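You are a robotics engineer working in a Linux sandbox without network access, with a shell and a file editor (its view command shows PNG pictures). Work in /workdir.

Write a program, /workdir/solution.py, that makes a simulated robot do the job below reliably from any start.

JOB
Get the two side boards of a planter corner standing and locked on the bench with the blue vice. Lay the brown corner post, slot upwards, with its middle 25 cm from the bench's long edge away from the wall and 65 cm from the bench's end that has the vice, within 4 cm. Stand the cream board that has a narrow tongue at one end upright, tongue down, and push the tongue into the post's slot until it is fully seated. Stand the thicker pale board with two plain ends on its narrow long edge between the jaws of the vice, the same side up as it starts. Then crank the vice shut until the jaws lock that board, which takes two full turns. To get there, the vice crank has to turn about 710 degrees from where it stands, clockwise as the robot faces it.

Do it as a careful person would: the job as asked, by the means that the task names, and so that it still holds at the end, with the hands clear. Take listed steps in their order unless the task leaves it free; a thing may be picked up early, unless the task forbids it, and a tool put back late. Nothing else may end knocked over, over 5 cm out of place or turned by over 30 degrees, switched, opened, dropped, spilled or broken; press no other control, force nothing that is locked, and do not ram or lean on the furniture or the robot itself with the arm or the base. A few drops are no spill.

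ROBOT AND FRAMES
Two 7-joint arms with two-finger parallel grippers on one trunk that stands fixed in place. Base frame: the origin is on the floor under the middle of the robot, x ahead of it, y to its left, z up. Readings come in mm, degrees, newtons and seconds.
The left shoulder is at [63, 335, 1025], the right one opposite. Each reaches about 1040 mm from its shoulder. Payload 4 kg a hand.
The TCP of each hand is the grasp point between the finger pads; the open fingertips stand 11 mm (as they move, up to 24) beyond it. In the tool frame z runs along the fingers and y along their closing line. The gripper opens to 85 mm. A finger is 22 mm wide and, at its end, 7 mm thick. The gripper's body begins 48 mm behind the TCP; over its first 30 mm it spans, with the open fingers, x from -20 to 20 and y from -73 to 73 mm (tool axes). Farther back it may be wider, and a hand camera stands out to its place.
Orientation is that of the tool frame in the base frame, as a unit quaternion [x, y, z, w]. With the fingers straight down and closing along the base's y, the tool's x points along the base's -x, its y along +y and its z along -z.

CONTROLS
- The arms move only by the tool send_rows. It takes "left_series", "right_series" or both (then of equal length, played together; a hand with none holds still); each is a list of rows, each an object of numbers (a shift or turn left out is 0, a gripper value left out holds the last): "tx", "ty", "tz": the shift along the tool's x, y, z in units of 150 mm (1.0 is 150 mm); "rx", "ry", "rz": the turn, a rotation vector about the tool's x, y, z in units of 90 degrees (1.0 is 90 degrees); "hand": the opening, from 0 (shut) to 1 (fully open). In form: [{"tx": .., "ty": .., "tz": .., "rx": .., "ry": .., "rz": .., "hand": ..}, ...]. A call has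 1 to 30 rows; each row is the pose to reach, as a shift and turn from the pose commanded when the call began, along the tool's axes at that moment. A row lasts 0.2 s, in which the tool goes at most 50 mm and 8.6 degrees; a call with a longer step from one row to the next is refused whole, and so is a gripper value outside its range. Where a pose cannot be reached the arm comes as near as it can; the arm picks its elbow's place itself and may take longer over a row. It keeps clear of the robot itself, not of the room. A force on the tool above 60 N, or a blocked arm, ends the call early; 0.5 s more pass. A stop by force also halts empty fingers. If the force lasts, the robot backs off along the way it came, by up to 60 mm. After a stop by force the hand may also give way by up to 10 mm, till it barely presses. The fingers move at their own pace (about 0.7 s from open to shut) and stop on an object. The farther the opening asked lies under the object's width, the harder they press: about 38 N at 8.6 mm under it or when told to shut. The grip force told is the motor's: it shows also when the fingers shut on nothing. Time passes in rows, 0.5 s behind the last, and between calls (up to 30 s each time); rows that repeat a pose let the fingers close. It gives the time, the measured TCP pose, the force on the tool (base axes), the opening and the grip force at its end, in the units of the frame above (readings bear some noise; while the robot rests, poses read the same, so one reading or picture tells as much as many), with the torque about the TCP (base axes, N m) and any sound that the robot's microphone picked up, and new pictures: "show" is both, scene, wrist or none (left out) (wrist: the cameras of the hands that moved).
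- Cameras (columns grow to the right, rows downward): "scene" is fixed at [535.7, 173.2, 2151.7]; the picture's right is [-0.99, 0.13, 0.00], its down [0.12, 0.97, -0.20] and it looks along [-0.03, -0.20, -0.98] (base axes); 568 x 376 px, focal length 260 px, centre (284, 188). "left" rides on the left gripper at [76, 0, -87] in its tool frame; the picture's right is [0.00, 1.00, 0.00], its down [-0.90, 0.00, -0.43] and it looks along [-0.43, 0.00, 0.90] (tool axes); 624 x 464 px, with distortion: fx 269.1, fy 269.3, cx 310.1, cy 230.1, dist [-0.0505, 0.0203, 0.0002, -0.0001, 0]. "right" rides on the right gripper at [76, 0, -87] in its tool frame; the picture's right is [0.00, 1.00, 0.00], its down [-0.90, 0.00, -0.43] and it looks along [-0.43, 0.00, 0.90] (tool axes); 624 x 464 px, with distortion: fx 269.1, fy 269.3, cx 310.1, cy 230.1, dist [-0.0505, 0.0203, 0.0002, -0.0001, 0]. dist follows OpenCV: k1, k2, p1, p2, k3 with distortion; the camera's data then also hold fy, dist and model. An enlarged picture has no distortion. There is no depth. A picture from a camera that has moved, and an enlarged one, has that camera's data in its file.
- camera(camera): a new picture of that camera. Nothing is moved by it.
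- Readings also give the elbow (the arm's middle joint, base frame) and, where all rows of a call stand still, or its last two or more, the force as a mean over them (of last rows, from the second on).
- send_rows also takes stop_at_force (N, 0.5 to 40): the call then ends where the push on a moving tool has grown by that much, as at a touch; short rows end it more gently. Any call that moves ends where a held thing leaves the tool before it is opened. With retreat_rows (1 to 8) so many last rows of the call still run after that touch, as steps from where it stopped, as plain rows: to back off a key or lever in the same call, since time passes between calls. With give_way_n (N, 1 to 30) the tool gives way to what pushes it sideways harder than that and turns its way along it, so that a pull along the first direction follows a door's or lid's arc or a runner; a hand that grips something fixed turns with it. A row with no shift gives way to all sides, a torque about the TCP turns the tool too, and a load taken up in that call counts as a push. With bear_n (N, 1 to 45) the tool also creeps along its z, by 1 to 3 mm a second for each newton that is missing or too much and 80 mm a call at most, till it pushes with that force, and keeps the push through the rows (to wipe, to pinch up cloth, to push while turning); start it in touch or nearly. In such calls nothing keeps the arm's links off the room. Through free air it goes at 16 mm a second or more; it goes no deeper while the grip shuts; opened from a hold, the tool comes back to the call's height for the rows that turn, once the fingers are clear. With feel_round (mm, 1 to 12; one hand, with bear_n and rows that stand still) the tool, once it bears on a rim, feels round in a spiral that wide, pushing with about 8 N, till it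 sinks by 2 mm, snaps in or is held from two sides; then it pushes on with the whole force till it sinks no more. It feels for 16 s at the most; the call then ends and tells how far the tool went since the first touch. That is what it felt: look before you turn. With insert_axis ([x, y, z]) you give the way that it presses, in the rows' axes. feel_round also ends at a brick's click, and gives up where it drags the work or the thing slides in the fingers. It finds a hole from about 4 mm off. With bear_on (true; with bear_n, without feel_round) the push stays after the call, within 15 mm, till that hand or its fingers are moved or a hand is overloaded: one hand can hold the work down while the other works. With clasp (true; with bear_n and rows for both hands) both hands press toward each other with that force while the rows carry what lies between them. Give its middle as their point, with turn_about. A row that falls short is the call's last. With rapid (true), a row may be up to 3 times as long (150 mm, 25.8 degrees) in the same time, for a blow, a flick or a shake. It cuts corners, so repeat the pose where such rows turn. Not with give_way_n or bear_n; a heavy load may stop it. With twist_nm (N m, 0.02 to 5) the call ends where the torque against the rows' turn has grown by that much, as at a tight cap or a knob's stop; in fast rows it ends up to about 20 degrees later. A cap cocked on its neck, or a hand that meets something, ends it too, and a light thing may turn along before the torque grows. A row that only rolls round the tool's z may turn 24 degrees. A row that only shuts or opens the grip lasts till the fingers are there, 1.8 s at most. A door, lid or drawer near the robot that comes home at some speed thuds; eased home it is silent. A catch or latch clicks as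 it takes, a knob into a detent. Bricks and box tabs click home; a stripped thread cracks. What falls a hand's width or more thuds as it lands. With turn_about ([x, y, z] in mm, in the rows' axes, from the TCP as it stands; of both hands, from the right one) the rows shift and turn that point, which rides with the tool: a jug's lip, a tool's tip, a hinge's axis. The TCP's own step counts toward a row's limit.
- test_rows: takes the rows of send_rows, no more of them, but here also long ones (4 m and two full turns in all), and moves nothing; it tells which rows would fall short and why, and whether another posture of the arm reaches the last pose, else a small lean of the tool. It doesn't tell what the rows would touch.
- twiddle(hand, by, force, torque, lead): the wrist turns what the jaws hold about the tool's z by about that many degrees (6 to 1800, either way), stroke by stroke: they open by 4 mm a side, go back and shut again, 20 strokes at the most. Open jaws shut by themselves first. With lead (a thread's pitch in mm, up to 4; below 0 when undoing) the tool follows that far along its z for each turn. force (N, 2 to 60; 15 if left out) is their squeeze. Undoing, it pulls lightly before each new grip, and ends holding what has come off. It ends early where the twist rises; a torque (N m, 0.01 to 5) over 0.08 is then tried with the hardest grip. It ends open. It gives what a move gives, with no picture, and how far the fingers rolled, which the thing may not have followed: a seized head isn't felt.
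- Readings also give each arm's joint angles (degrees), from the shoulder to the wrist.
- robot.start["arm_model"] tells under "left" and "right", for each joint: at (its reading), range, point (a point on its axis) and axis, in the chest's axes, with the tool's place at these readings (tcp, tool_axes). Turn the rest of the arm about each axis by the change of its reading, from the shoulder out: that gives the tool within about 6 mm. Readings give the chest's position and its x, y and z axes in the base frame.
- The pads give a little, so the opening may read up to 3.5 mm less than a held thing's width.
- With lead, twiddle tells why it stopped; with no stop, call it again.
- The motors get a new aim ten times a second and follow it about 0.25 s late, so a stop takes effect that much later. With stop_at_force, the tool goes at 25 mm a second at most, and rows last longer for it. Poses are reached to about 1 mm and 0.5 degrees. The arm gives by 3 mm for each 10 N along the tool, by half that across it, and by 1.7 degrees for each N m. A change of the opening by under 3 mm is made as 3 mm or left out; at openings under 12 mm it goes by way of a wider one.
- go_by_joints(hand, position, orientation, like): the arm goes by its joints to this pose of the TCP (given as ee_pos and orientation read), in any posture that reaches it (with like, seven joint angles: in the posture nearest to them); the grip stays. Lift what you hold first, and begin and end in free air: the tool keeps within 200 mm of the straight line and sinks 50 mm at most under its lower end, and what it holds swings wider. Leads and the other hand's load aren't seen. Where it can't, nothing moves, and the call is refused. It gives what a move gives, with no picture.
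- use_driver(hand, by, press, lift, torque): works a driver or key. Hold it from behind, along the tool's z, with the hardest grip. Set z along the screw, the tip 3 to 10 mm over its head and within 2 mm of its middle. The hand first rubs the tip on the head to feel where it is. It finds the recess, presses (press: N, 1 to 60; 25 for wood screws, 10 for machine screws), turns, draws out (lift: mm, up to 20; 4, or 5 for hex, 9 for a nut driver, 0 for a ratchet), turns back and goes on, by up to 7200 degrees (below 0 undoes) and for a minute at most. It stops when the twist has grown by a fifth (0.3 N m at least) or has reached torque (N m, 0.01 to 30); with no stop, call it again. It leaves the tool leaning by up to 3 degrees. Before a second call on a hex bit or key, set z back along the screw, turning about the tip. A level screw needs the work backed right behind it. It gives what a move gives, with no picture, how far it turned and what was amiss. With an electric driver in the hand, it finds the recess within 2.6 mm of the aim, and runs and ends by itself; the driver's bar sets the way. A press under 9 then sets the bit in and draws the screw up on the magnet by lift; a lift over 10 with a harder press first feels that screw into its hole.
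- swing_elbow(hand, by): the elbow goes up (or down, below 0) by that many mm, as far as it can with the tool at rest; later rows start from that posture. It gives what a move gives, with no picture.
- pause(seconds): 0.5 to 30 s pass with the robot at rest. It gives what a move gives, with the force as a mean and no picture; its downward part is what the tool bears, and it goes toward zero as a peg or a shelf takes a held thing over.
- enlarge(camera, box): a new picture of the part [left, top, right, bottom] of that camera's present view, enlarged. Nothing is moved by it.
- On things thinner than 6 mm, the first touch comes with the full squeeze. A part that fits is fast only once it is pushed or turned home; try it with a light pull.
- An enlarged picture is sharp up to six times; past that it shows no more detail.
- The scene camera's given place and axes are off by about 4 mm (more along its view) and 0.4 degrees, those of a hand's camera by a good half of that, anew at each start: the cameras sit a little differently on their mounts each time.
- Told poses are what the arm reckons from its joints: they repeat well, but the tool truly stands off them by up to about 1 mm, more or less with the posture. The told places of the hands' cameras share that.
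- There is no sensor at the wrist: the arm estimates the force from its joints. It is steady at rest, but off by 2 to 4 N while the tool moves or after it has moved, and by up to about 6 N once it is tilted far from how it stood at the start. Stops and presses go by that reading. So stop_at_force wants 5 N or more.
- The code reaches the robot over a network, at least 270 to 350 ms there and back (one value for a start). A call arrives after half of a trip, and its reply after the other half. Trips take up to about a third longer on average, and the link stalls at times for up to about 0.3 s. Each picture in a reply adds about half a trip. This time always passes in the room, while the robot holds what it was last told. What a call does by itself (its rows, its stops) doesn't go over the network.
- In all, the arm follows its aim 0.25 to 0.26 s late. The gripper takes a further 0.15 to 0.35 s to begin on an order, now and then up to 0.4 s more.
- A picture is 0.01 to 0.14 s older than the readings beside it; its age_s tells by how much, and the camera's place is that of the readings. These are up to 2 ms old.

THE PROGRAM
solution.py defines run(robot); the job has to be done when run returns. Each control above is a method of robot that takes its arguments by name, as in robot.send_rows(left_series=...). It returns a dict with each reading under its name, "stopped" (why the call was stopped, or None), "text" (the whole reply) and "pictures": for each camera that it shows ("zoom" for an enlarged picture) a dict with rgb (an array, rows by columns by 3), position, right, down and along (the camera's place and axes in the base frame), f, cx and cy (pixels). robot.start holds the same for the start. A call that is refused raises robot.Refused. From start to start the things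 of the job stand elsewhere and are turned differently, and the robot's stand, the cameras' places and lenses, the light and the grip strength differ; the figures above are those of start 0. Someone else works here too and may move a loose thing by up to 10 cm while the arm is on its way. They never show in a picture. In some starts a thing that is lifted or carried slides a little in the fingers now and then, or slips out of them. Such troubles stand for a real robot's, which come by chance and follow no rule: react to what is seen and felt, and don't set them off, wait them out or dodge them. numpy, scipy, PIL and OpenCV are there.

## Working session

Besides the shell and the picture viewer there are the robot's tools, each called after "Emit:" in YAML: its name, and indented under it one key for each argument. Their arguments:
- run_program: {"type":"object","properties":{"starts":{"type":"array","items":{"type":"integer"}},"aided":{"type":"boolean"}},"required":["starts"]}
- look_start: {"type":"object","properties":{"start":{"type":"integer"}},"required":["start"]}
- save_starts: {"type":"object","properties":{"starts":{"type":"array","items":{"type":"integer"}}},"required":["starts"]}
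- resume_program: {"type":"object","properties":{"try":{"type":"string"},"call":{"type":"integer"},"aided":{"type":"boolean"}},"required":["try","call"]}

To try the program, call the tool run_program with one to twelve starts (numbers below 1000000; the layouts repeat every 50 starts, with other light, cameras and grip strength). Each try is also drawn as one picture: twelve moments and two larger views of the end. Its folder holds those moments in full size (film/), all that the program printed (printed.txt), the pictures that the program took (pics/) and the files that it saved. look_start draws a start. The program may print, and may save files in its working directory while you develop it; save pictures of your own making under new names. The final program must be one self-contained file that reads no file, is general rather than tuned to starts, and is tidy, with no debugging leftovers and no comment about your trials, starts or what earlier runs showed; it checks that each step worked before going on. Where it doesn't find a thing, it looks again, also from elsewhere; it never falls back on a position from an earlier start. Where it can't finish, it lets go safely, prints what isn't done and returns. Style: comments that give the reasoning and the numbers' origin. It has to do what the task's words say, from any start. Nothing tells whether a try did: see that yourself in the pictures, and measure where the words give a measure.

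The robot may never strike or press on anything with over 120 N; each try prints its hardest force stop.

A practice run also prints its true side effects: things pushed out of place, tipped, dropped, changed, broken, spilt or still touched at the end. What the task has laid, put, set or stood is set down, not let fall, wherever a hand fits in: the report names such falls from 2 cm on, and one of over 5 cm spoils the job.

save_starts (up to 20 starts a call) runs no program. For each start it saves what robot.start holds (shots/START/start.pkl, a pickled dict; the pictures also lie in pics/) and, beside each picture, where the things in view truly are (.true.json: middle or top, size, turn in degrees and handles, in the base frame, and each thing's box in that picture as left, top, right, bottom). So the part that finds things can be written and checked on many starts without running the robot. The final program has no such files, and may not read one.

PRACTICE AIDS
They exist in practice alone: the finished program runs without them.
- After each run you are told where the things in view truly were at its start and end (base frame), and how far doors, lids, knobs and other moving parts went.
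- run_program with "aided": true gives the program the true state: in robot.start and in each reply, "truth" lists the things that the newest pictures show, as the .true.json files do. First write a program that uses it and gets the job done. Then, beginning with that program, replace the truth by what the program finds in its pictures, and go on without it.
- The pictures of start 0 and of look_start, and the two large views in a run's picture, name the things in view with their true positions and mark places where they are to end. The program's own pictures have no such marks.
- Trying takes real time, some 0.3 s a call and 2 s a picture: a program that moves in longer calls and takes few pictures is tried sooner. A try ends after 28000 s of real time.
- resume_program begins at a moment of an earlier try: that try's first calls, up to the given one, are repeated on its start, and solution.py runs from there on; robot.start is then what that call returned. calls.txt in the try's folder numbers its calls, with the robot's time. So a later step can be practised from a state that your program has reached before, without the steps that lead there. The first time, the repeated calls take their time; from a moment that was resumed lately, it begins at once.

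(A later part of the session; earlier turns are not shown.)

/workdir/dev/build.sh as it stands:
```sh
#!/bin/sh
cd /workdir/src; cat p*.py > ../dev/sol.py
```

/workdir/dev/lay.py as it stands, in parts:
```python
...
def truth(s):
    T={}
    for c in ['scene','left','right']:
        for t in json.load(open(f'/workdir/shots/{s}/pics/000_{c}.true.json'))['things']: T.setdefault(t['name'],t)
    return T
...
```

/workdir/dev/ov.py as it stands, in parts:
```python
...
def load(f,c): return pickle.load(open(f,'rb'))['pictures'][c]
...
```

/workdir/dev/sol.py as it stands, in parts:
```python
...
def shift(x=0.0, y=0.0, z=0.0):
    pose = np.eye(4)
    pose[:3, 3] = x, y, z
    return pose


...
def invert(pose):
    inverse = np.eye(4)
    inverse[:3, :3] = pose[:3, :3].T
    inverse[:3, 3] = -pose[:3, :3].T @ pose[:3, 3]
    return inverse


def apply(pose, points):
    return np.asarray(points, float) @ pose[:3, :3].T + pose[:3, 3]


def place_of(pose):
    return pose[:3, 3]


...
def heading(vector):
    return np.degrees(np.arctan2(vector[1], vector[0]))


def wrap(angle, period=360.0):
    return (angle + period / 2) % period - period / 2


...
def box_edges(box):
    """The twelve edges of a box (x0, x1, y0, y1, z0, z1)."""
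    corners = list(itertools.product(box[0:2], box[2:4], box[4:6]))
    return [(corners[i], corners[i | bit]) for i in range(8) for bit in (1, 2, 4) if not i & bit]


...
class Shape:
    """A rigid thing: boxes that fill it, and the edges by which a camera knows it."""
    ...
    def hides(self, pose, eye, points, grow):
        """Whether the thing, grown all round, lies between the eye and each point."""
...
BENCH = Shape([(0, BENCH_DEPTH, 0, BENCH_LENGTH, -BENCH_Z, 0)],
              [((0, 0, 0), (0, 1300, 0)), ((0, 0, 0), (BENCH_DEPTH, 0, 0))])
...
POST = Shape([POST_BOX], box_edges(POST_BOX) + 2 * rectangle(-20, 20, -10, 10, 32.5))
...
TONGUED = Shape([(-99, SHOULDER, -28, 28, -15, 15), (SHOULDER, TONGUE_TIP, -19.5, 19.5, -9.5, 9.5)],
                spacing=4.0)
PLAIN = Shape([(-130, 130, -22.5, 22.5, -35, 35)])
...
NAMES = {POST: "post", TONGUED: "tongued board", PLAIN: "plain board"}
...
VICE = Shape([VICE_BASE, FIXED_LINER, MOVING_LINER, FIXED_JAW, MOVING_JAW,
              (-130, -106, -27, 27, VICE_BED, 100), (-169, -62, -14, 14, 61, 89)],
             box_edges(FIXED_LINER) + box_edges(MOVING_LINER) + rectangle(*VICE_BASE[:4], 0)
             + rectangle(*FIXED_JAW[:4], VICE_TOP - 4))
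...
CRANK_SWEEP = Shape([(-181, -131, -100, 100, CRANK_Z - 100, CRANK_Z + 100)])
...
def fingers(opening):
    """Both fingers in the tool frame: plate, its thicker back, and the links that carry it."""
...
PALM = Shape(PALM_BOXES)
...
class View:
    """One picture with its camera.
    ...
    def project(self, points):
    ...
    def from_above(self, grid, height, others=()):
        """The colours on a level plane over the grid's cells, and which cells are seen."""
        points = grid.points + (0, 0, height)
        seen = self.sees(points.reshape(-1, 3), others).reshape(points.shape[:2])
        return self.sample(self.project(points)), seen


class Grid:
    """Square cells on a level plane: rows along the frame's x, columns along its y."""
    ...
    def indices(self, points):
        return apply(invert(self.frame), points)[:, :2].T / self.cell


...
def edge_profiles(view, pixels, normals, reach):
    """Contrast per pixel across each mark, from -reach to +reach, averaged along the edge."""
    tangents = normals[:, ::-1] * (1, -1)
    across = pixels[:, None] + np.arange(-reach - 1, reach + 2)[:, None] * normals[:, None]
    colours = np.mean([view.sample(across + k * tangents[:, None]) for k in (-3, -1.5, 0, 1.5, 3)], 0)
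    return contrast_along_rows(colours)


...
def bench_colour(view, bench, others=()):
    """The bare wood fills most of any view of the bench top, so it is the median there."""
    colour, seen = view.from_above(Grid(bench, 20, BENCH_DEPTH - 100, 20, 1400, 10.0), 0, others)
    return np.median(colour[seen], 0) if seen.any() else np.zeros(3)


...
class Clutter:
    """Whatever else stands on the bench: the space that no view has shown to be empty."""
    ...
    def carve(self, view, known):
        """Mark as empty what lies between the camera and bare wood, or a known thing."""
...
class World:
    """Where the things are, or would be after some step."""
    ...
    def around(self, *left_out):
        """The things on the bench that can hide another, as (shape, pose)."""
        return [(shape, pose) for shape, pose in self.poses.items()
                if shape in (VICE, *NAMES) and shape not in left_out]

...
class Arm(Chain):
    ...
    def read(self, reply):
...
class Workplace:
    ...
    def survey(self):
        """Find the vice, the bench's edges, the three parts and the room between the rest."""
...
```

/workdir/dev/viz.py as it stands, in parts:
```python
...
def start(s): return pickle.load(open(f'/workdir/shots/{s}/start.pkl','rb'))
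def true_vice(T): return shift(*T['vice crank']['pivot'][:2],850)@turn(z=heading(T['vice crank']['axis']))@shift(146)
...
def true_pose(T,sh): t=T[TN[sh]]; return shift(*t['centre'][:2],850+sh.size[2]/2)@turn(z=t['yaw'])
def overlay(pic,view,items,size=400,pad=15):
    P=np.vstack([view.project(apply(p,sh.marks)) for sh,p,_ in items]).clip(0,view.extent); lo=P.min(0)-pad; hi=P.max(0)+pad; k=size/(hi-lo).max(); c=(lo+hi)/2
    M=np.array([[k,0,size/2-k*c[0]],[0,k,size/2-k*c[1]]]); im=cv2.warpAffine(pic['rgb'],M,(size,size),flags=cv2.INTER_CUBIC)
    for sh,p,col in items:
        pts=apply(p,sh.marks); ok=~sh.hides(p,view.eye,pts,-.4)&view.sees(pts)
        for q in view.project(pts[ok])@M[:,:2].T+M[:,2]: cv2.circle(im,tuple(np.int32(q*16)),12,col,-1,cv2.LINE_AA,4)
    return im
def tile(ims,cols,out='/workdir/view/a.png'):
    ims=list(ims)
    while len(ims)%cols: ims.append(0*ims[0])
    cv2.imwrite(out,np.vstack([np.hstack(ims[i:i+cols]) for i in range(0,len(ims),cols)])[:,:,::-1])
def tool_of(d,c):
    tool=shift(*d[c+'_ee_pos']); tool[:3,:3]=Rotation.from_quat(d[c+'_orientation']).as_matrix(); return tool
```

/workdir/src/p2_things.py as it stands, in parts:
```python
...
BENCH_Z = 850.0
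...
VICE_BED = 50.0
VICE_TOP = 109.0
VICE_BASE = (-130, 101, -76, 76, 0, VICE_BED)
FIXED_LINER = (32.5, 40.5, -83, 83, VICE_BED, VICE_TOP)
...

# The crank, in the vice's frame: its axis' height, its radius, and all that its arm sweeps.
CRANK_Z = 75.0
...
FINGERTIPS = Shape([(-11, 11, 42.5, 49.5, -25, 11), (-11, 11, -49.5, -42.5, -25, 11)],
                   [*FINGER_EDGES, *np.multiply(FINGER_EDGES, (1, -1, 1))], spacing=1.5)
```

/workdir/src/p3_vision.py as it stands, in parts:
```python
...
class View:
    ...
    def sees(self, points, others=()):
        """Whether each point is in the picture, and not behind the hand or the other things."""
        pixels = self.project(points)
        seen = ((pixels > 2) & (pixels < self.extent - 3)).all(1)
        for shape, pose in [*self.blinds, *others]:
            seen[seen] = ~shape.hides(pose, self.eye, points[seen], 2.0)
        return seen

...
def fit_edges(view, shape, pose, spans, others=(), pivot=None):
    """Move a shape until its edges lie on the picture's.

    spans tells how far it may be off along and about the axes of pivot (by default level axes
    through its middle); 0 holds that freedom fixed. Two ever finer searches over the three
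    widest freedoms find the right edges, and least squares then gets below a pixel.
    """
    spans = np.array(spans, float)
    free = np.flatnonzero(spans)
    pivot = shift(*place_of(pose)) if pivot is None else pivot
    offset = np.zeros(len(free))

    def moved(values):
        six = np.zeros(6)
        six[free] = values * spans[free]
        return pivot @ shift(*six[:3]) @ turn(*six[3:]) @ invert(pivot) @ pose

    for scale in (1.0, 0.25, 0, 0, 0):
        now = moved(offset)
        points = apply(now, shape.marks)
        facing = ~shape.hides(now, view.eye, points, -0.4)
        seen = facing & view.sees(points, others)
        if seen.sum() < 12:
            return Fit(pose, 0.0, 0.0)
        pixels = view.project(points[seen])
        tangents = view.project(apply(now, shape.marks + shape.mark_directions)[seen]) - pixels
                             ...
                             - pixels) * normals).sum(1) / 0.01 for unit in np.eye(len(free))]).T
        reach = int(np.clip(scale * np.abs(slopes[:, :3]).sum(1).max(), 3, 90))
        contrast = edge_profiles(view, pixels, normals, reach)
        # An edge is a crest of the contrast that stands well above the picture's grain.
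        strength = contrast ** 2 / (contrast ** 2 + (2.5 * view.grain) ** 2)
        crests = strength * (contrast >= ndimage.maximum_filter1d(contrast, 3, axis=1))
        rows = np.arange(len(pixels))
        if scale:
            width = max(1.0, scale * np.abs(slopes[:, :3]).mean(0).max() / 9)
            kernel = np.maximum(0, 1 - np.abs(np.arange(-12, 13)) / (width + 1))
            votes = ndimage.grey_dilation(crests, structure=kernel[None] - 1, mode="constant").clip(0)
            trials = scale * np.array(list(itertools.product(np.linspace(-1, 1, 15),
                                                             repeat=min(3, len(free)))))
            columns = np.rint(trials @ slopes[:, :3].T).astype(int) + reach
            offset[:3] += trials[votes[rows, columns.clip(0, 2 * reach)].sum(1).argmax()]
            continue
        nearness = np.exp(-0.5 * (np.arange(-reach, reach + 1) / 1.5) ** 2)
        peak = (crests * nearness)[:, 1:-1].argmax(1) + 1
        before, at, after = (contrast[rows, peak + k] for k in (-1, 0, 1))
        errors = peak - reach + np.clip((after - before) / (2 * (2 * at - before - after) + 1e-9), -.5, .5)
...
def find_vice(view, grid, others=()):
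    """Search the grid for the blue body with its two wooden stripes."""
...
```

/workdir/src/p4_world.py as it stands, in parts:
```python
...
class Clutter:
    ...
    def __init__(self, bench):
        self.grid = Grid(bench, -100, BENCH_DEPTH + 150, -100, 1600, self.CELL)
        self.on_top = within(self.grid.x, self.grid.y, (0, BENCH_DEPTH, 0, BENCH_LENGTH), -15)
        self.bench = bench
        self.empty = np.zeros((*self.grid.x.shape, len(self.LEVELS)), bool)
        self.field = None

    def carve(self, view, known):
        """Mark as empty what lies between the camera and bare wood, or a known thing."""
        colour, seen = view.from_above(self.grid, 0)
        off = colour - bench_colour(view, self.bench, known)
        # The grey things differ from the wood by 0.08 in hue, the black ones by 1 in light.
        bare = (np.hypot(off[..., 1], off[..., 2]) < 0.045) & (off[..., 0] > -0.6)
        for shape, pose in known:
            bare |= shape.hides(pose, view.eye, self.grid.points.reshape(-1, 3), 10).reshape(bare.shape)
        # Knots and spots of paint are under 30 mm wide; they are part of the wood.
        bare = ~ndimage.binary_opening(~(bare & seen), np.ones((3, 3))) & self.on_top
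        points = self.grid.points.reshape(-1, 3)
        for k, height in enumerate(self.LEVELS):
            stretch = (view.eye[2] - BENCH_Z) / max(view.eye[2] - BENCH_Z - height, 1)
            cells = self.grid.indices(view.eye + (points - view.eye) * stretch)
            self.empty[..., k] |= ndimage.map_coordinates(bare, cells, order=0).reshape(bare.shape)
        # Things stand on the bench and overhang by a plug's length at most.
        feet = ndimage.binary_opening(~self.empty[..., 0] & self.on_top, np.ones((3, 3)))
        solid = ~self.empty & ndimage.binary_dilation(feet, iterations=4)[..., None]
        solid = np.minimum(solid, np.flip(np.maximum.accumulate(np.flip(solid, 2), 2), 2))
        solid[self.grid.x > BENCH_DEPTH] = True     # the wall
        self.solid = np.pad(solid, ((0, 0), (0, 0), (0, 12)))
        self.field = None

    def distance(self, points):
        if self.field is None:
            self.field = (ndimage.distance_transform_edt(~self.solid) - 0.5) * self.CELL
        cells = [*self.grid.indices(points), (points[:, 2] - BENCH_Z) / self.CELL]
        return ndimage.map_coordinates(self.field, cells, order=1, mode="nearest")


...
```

```bash
cd /workdir/dev; cat >> viz.py <<'E'
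def true_bench(T): return true_vice(T)@shift(-131,-220)
KEYS={'bench':BENCH,'vice':VICE,'sweep':CRANK_SWEEP,'post':POST,'plain':PLAIN,'tongued':TONGUED}
def load_survey(path):
    d=pickle.load(open(path+'/survey.pkl','rb')); poses={KEYS[k]:v for k,v in d['poses'].items()}; views=[]
    for e in d['views']:
        v=View.__new__(View); v.__dict__.update(e); v.colour=np.float32(v.colour); v.blinds=[(s,p) for p in e['blinds'] for s in (PALM,fingers(85))]; views.append(v)
    w=World(Clutter(poses[BENCH]),poses)
    return w,views
def draw_world(w,k=3,extra=()):
    c=w.clutter; h=(c.solid*np.arange(1,c.solid.shape[2]+1)).max(2)
    im=cv2.applyColorMap(np.uint8(h*9),cv2.COLORMAP_JET)[:,:,::-1].copy(); im[h==0]=255
    im=cv2.resize(im,None,fx=k,fy=k,interpolation=cv2.INTER_NEAREST)
    for sh,p in [*w.around(),*extra]:
        for q in c.grid.indices(apply(p,sh.skin)).T: cv2.circle(im,(int((q[1]+.5)*k),int((q[0]+.5)*k)),0,(0,0,0) if (sh,) and not any(p is e[1] for e in extra) else (255,0,255),1)
    q=c.grid.indices(apply(w[BENCH],[(250,650,0)])).T[0]; cv2.circle(im,(int(q[1]*k),int(q[0]*k)),4,(0,160,0),1)
    return im[::-1,::-1].copy()
def rgb_of(v):
    l,r,y=np.moveaxis(v.colour,2,0); g=l-(r-y)/3; return np.uint8(np.clip(np.exp(np.dstack([g+r,g,g-y]))-8,0,255))
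E
cat > t6.py <<'E'
from viz import *
import sys
ims=[]
for r in sys.argv[1:]:
    w,views=load_survey('../runs/'+r); s=int(r.split('start')[1]); T=truth(s%50); t=time.time()
    for v in views: w.clutter.carve(v,w.around())
    print(r,'%.1fs'%(time.time()-t),*[(n,(invert(P)@w[sh])[:2,3].round(1),round(wrap(heading((invert(P)@w[sh])[:,0]),180),1)) for n,sh,P in [('V',VICE,true_vice(T)),('B',BENCH,true_bench(T))]+[(NAMES[s][:4],s,true_pose(T,s)) for s in NAMES]])
    ims.append(draw_world(w))
    for v in views[1:3]: ims.append(cv2.resize(rgb_of(v),(510,300)))
tile(ims,3)
E
python3 t6.py 013_start0 013_start13 013_start31; cat ../runs/013_start0/calls.txt | cut -c1-150
```

```text
013_start0 0.7s ('V', array([2.5, 1.4]), np.float64(1.4)) ('B', array([-8.5, -1.1]), np.float64(-0.0)) ('post', array([-1.3,  0.5]), np.float64(0.3)) ('tong', array([1.1, 0.9]), np.float64(0.4)) ('plai', array([-1.4,  1.2]), np.float64(0.2))
013_start13 0.5s ('V', array([-4.4,  1.6]), np.float64(0.6)) ('B', array([ 0.3, -1.8]), np.float64(0.2)) ('post', array([-0. ,  1.7]), np.float64(0.0)) ('tong', array([2.3, 0.8]), np.float64(-0.1)) ('plai', array([-1.1, -2.7]), np.float64(0.1))
013_start31 0.5s ('V', array([-3.2,  1.4]), np.float64(0.1)) ('B', array([0.9, 0. ]), np.float64(-0.0)) ('post', array([-0.7,  0. ]), np.float64(0.6)) ('tong', array([-0.2,  0.1]), np.float64(0.4)) ('plai', array([ 0.9, -0.6]), np.float64(0.8))
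1 8.7 s go_by_joints
2 17.4 s go_by_joints
3 17.7 s camera
4 18.9 s go_by_joints
5 24.7 s go_by_joints
6 25.0 s camera
7 26.6 s go_by_joints
8 29.8 s go_by_joints
9 30.1 s camera
10 39.3 s go_by_joints
11 45.5 s go_by_joints
12 45.8 s camera
13 49.6 s go_by_joints
14 50.0 s camera
15 55.5 s go_by_joints
16 61.4 s go_by_joints
17 61.7 s camera
```

View /workdir/view/a.png

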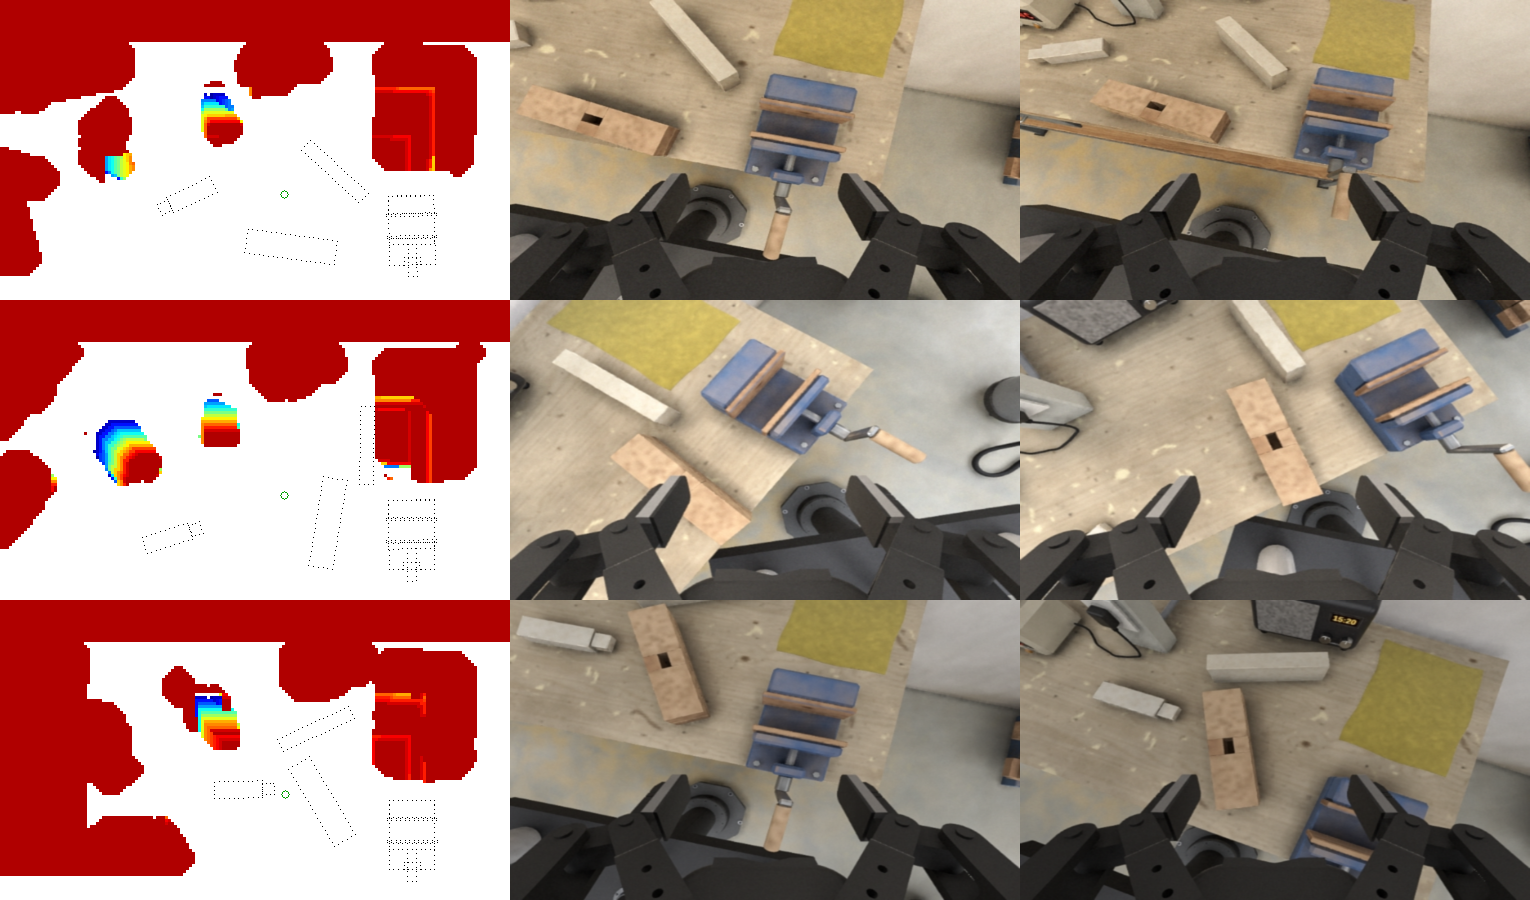

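```bash
cd /workdir/dev; cat > t7.py <<'E'
from viz import *
import sys
ims=[]
for r,i in [('013_start0',0),('013_start0',4),('013_start13',3),('013_start31',3)]:
    w,views=load_survey('../runs/'+r); v=views[min(i,len(views)-1)] if r!='013_start0' or i==0 else views[3]
    g=Grid(w[BENCH],100,700,700,1500,1.5); c,seen=v.from_above(g,0); off=c-bench_colour(v,w[BENCH],w.around())
    class V: colour=c
    ims.append(rgb_of(V)[::-1,::-1]*seen[::-1,::-1,None])
    off=cv2.GaussianBlur(off,(0,0),2)
    ims.append(np.uint8(np.clip(128+np.dstack([off[...,1]*1500,off[...,0]*150,-off[...,2]*1500]),0,255))[::-1,::-1]*seen[::-1,::-1,None])
ims=[cv2.resize(i,(400,300)) for i in ims]
for r in ['013_start0','013_start13']:
    w,views=load_survey('../runs/'+r); T=truth(int(r.split('start')[1]))
    for v in views[1:3]: ims.append(overlay({'rgb':rgb_of(v)},v,[(VICE,true_vice(T),(255,0,0))],pad=8))
cv2.imwrite('../view/a.png',np.vstack([np.hstack(ims[:4]),np.hstack(ims[4:8]),np.hstack(ims[8:])])[:,:,::-1])
E
python3 t7.py
```

```text
(no output)
```

View /workdir/view/a.png

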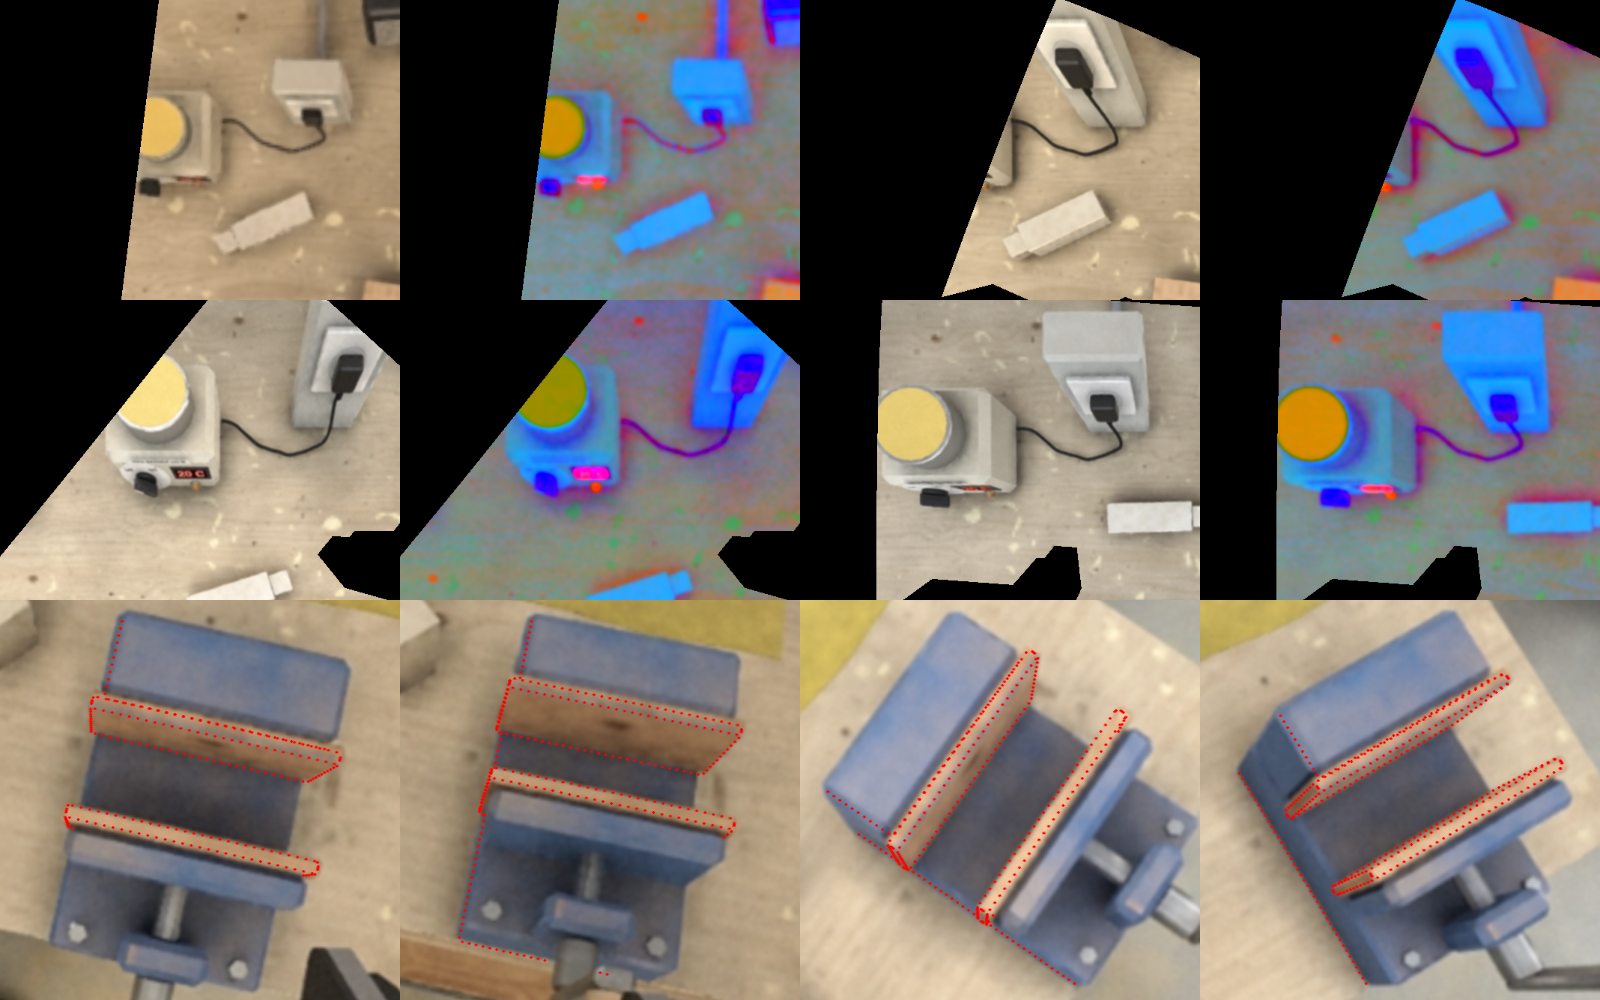

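```bash
cd /workdir; python3 - <<'E'
p='src/p4_world.py'; s=open(p).read()
a=s.index('        # The grey things differ'); b=s.index('        for k, height in enumerate')
s=s[:a]+'''        points = self.grid.points.reshape(-1, 3)
        # The yellow sheet lies flat. Nothing else of its colour holds a 150 mm square.
        yellow = seen & (off[..., 2] > 0.25)
        sheet = ndimage.binary_propagation(ndimage.binary_opening(yellow, np.ones((15, 15))), mask=yellow)
        self.sheet |= sheet
        explained = ndimage.binary_dilation(sheet, iterations=2) | ~self.on_top
        for shape, pose in known:
            explained |= shape.hides(pose, view.eye, points, 10).reshape(seen.shape)
        # Grey things differ from the wood by 0.08 in hue and black ones by 1 in light. A shaded
        # side differs by half as much, which counts only next to a clear difference. Knots and
        # spots of paint are under 30 mm wide.
        clear = (np.hypot(off[..., 1], off[..., 2]) > 0.045) | (off[..., 0] < -0.6)
        clear = ndimage.binary_opening(clear & seen & ~explained, np.ones((3, 3)))
        faint = (off[..., 1] + off[..., 2] < -0.02) & ~explained
        covered = ndimage.binary_dilation(clear, iterations=10, mask=faint)
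        bare = seen & self.on_top & ~ndimage.binary_closing(covered, iterations=3) & ~covered
'''+s[b:]
s=s.replace('''        solid = np.minimum(solid, np.flip(np.maximum.accumulate(np.flip(solid, 2), 2), 2))
''','''        solid[self.sheet, 0] = True
''')
s=s.replace('''        self.field = None

    def carve''','''        self.sheet = np.zeros_like(self.on_top)
        self.solid = self.field = None

    def carve''')
s=s.replace("(ndimage.distance_transform_edt(~self.solid) - 0.5) * self.CELL","(ndimage.distance_transform_edt(~self.solid) - 1) * self.CELL")
open(p,'w').write(s)
p='src/p2_things.py'; s=open(p).read()
a=s.index('VICE_BASE = '); b=s.index('# The crank, in the')
s=s[:a]+'''VICE_BASE = (-129, 100, -74, 74, 0, VICE_BED - 1)
FIXED_LINER = (32.5, 40.5, -83, 83, VICE_BED, VICE_TOP)
MOVING_LINER = (-40.5, -32.5, -83, 83, VICE_BED, VICE_TOP)
VICE_PARTS = [VICE_BASE, FIXED_LINER, MOVING_LINER,
              (42, 100, -74, 74, VICE_BED - 1, VICE_TOP - 3),     # the fixed jaw
              (-62, -42, -74, 74, VICE_BED - 1, VICE_TOP - 3)]    # the moving jaw
VICE = Shape(VICE_PARTS + [(-130, -106, -27, 27, VICE_BED, 100), (-169, -62, -14, 14, 61, 89)],
             [edge for box in VICE_PARTS for edge in box_edges(box)])

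'''+s[b:]
open(p,'w').write(s)
p='src/p3_vision.py'; s=open(p).read()
s=s.replace("for scale in (1.0, 0.25, 0, 0, 0):","for scale in (1.0, 0.4, 0.15, 0, 0, 0):").replace("Two ever finer","Three ever finer").replace("np.linspace(-1, 1, 15)","np.linspace(-1, 1, 13)").replace(".mean(0).max() / 9)",".mean(0).max() / 8)")
open(p,'w').write(s)
E
sh dev/build.sh; cd dev; cat >> viz.py <<'E'
def hand_view(d,c):
    p=d['pictures'][c]; v=View(p); tool=tool_of(d,c)
    f=fit_edges(v,FINGERTIPS,tool,(7,7,7,0,0,0),pivot=tool)
    return View(p,shift(*(place_of(tool)-place_of(f.pose))@v.pose[:3,:3]),[(PALM,tool),(fingers(85),tool)]),(invert(tool)@f.pose)[:3,3]
E
cat > t8.py <<'E'
from viz import *
E=[];O=[];Es=[]
for s in range(40):
  d=start(s); V=true_vice(truth(s))
  f=find_vice(View(d['pictures']['scene']),Grid(shift(z=BENCH_Z), 0, 1000, -900, 900, 7.0))
  e=invert(V)@f.pose if f else shift(999); Es.append([*e[:2,3],heading(e[:,0]),f.support if f else 0])
  for c in ['left','right']:
    v,o=hand_view(d,c); O.append(o)
    if v.sees(apply(V,VICE.marks)).mean()<.7: continue
    f=find_vice(v,Grid(V,-300,300,-300,300,5.))
    if f is None: print(s,c,None); continue
    e=invert(V)@f.pose; E.append([*e[:2,3],heading(e[:,0]),f.support])
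for A in (E,Es,O): A=np.array(A); np.set_printoptions(precision=2); print(len(A),A.mean(0),A.std(0),A.min(0),A.max(0))
E
python3 t8.py; python3 t6.py 013_start0 013_start13 013_start31 >/dev/null
```

```text
0 left None
2 left None
4 left None
5 left None
6 left None
7 left None
8 left None
9 left None
10 left None
11 left None
12 left None
15 left None
16 left None
17 left None
27 left None
29 left None
31 left None
32 right None
34 left None
36 left None
27 [-0.65  3.83 -0.3   0.67] [1.39 2.51 0.71 0.05] [-3.15 -0.75 -2.18  0.59] [ 1.31 13.01  0.77  0.77]
40 [28.24  3.93 -0.16  0.77] [155.58   7.5    0.55   0.15] [-10.39 -13.09  -1.93   0.  ] [999.    20.6    1.63   0.93]
80 [-0.27 -0.08 -0.61] [1.82 1.39 2.56] [-4.23 -2.55 -7.44] [3.38 3.9  5.82]
```

View /workdir/view/a.png

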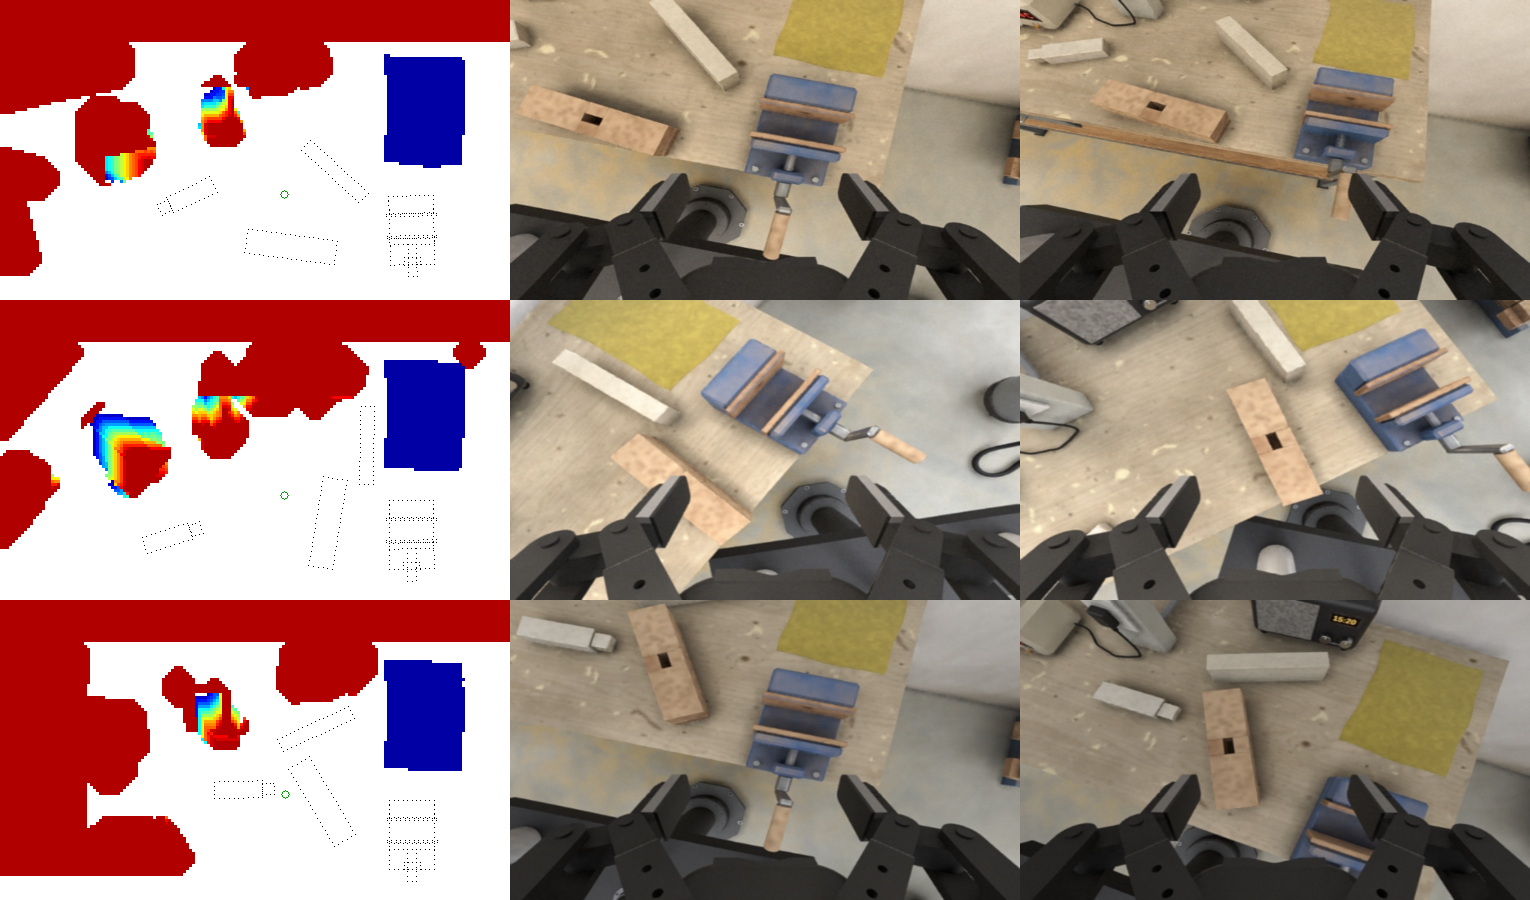

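```bash
cd /workdir/dev; cat > t9.py <<'E'
from viz import *
import sol
views=[]
for s in range(40):
  d=start(s); V=true_vice(truth(s))
  for c in ['left','right']:
    v,o=hand_view(d,c)
    if v.sees(apply(V,VICE.marks)).mean()>.4: views.append((v,V))
for r in ['013_start0','013_start13','013_start31']:
    w,vs=load_survey('../runs/'+r); V=true_vice(truth(int(r.split('start')[1]))); views+=[(v,V) for v in vs[1:3]]*3
print(len(views))
for bi,box in enumerate(VICE_PARTS):
  for a,b in box_edges(box):
    a,b=np.array(a,float),np.array(b,float); ax=np.argmax(abs(b-a)); o=[k for k in range(3) if k!=ax]
    if ax==2 and bi!=3 and bi!=0: continue
    pts=np.linspace(a+(b-a)*.15,b-(b-a)*.15,8); offs=np.array(list(itertools.product(np.arange(-7,7.1,1),repeat=2))); D=np.zeros((len(offs),3)); D[:,o]=offs
    S=[]
    for v,V in views:
        P=apply(V,pts); ok=~VICE.hides(V,v.eye,P,-.4)&v.sees(P)
        if ok.sum()<4: continue
        px=v.project(P[ok]); t=v.project(apply(V,pts[ok]+np.eye(3)[ax]))-px; n=t[:,::-1]*(1,-1)/np.linalg.norm(t,axis=1)[:,None]
        c=edge_profiles(v,px,n,10).mean(0); c=c**2/(c**2+(5*v.grain)**2)*(.5+.5*c/ndimage.maximum_filter1d(c,5))**4
        sh=((v.project(apply(V,pts[ok][2]+D))-px[2])@n[2])
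        S.append(np.interp(sh,np.arange(-10,11),c))
    if len(S)<8: continue
    m=np.mean(S,0); k=(m-0.002*np.hypot(*offs.T)).argmax()
    print(bi,'xyz'[ax],a[o],'n',len(S),'best',a[o]+offs[k],'%.2f'%m[k],'at0 %.2f'%m[len(m)//2])
E
python3 t9.py
```

```text
89
0 z [-129.  -74.] n 32 best [-131.  -77.] 0.49 at0 0.24
0 y [-129.    0.] n 72 best [-129.    0.] 0.73 at0 0.73
0 y [-129.   49.] n 54 best [-129.   53.] 0.48 at0 0.42
0 x [-74.  49.] n 12 best [-79.  49.] 0.86 at0 0.03
0 z [-129.   74.] n 79 best [-134.   80.] 0.51 at0 0.30
0 x [74.  0.] n 82 best [78.  2.] 0.75 at0 0.41
0 x [74. 49.] n 85 best [80. 55.] 0.54 at0 0.42
0 z [100.  74.] n 42 best [102.  78.] 0.70 at0 0.42
1 y [32.5 50. ] n 77 best [32.5 50. ] 0.78 at0 0.78
1 y [ 32.5 109. ] n 57 best [ 31.5 105. ] 0.61 at0 0.31
1 x [-83. 109.] n 46 best [-85. 108.] 0.41 at0 0.38
1 x [83. 50.] n 74 best [83. 50.] 0.67 at0 0.67
1 x [ 83. 109.] n 68 best [ 85. 107.] 0.46 at0 0.28
1 y [ 40.5 109. ] n 54 best [ 45.5 106. ] 0.77 at0 0.40
2 y [-40.5 109. ] n 73 best [-43.5 102. ] 0.80 at0 0.13
2 x [-83. 109.] n 48 best [-85. 108.] 0.42 at0 0.38
2 x [83. 50.] n 83 best [79. 45.] 0.65 at0 0.62
2 x [ 83. 109.] n 85 best [ 84. 106.] 0.49 at0 0.31
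2 y [-32.5 109. ] n 71 best [-30.5 105. ] 0.74 at0 0.72
3 y [ 42. 106.] n 24 best [ 45. 106.] 0.84 at0 0.28
3 x [-74. 106.] n 41 best [-81. 103.] 0.69 at0 0.21
3 x [74. 49.] n 38 best [81. 47.] 0.42 at0 0.40
3 x [ 74. 106.] n 63 best [ 80. 103.] 0.65 at0 0.31
3 y [100. 106.] n 52 best [104. 103.] 0.76 at0 0.66
3 z [100.  74.] n 58 best [100.  78.] 0.69 at0 0.34
4 y [-62.  49.] n 71 best [-63.  47.] 0.64 at0 0.49
4 y [-62. 106.] n 72 best [-68. 101.] 0.66 at0 0.24
4 x [-74. 106.] n 50 best [-79. 105.] 0.67 at0 0.34
4 x [74. 49.] n 79 best [81. 53.] 0.48 at0 0.30
4 x [ 74. 106.] n 84 best [ 80. 103.] 0.62 at0 0.29
4 y [-42. 106.] n 74 best [-44. 103.] 0.79 at0 0.52
```

```bash
cd /workdir; python3 - <<'E'
p='src/p2_things.py'; s=open(p).read()
a=s.index('VICE_TOP = '); b=s.index('# The crank, in the')
s=s[:a]+'''VICE_TOP = 107.0
VICE_BASE = (-130, 102, -78, 78, 0, VICE_BED)
FIXED_LINER = (32.5, 42.5, -84, 84, VICE_BED, VICE_TOP)
MOVING_LINER = (-42.5, -32.5, -84, 84, VICE_BED, VICE_TOP)
JAWS = [(42.5, 103, -79, 79, VICE_BED, VICE_TOP - 3), (-66, -42.5, -79, 79, VICE_BED, VICE_TOP - 3)]
SCREW = [(-130, -106, -27, 27, VICE_BED, 100), (-169, -66, -14, 14, 61, 89)]
VICE = Shape([VICE_BASE, FIXED_LINER, MOVING_LINER, *JAWS, *SCREW],
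             [edge for box in (VICE_BASE, FIXED_LINER, MOVING_LINER, *JAWS) for edge in box_edges(box)])

'''+s[b:]
open(p,'w').write(s)
E
sh dev/build.sh; cd dev; python3 t8.py | tr '\n' ';'
```

```text
4 left None;5 left None;6 left None;7 left None;8 left None;9 left None;10 left None;11 left None;15 left None;16 left None;27 left None;29 left None;31 left None;34 left None;33 [-0.71 -0.02 -0.03  0.79] [3.27 1.65 0.42 0.06] [-16.54  -3.34  -0.97   0.57] [6.01 3.64 1.08 0.87];40 [ 1.79 -0.29 -0.29  0.89] [5.97 5.74 0.34 0.07] [-11.19 -11.8   -0.84   0.6 ] [11.56 11.4   0.29  0.96];80 [-0.27 -0.08 -0.61] [1.82 1.39 2.56] [-4.23 -2.55 -7.44] [3.38 3.9  5.82];
```

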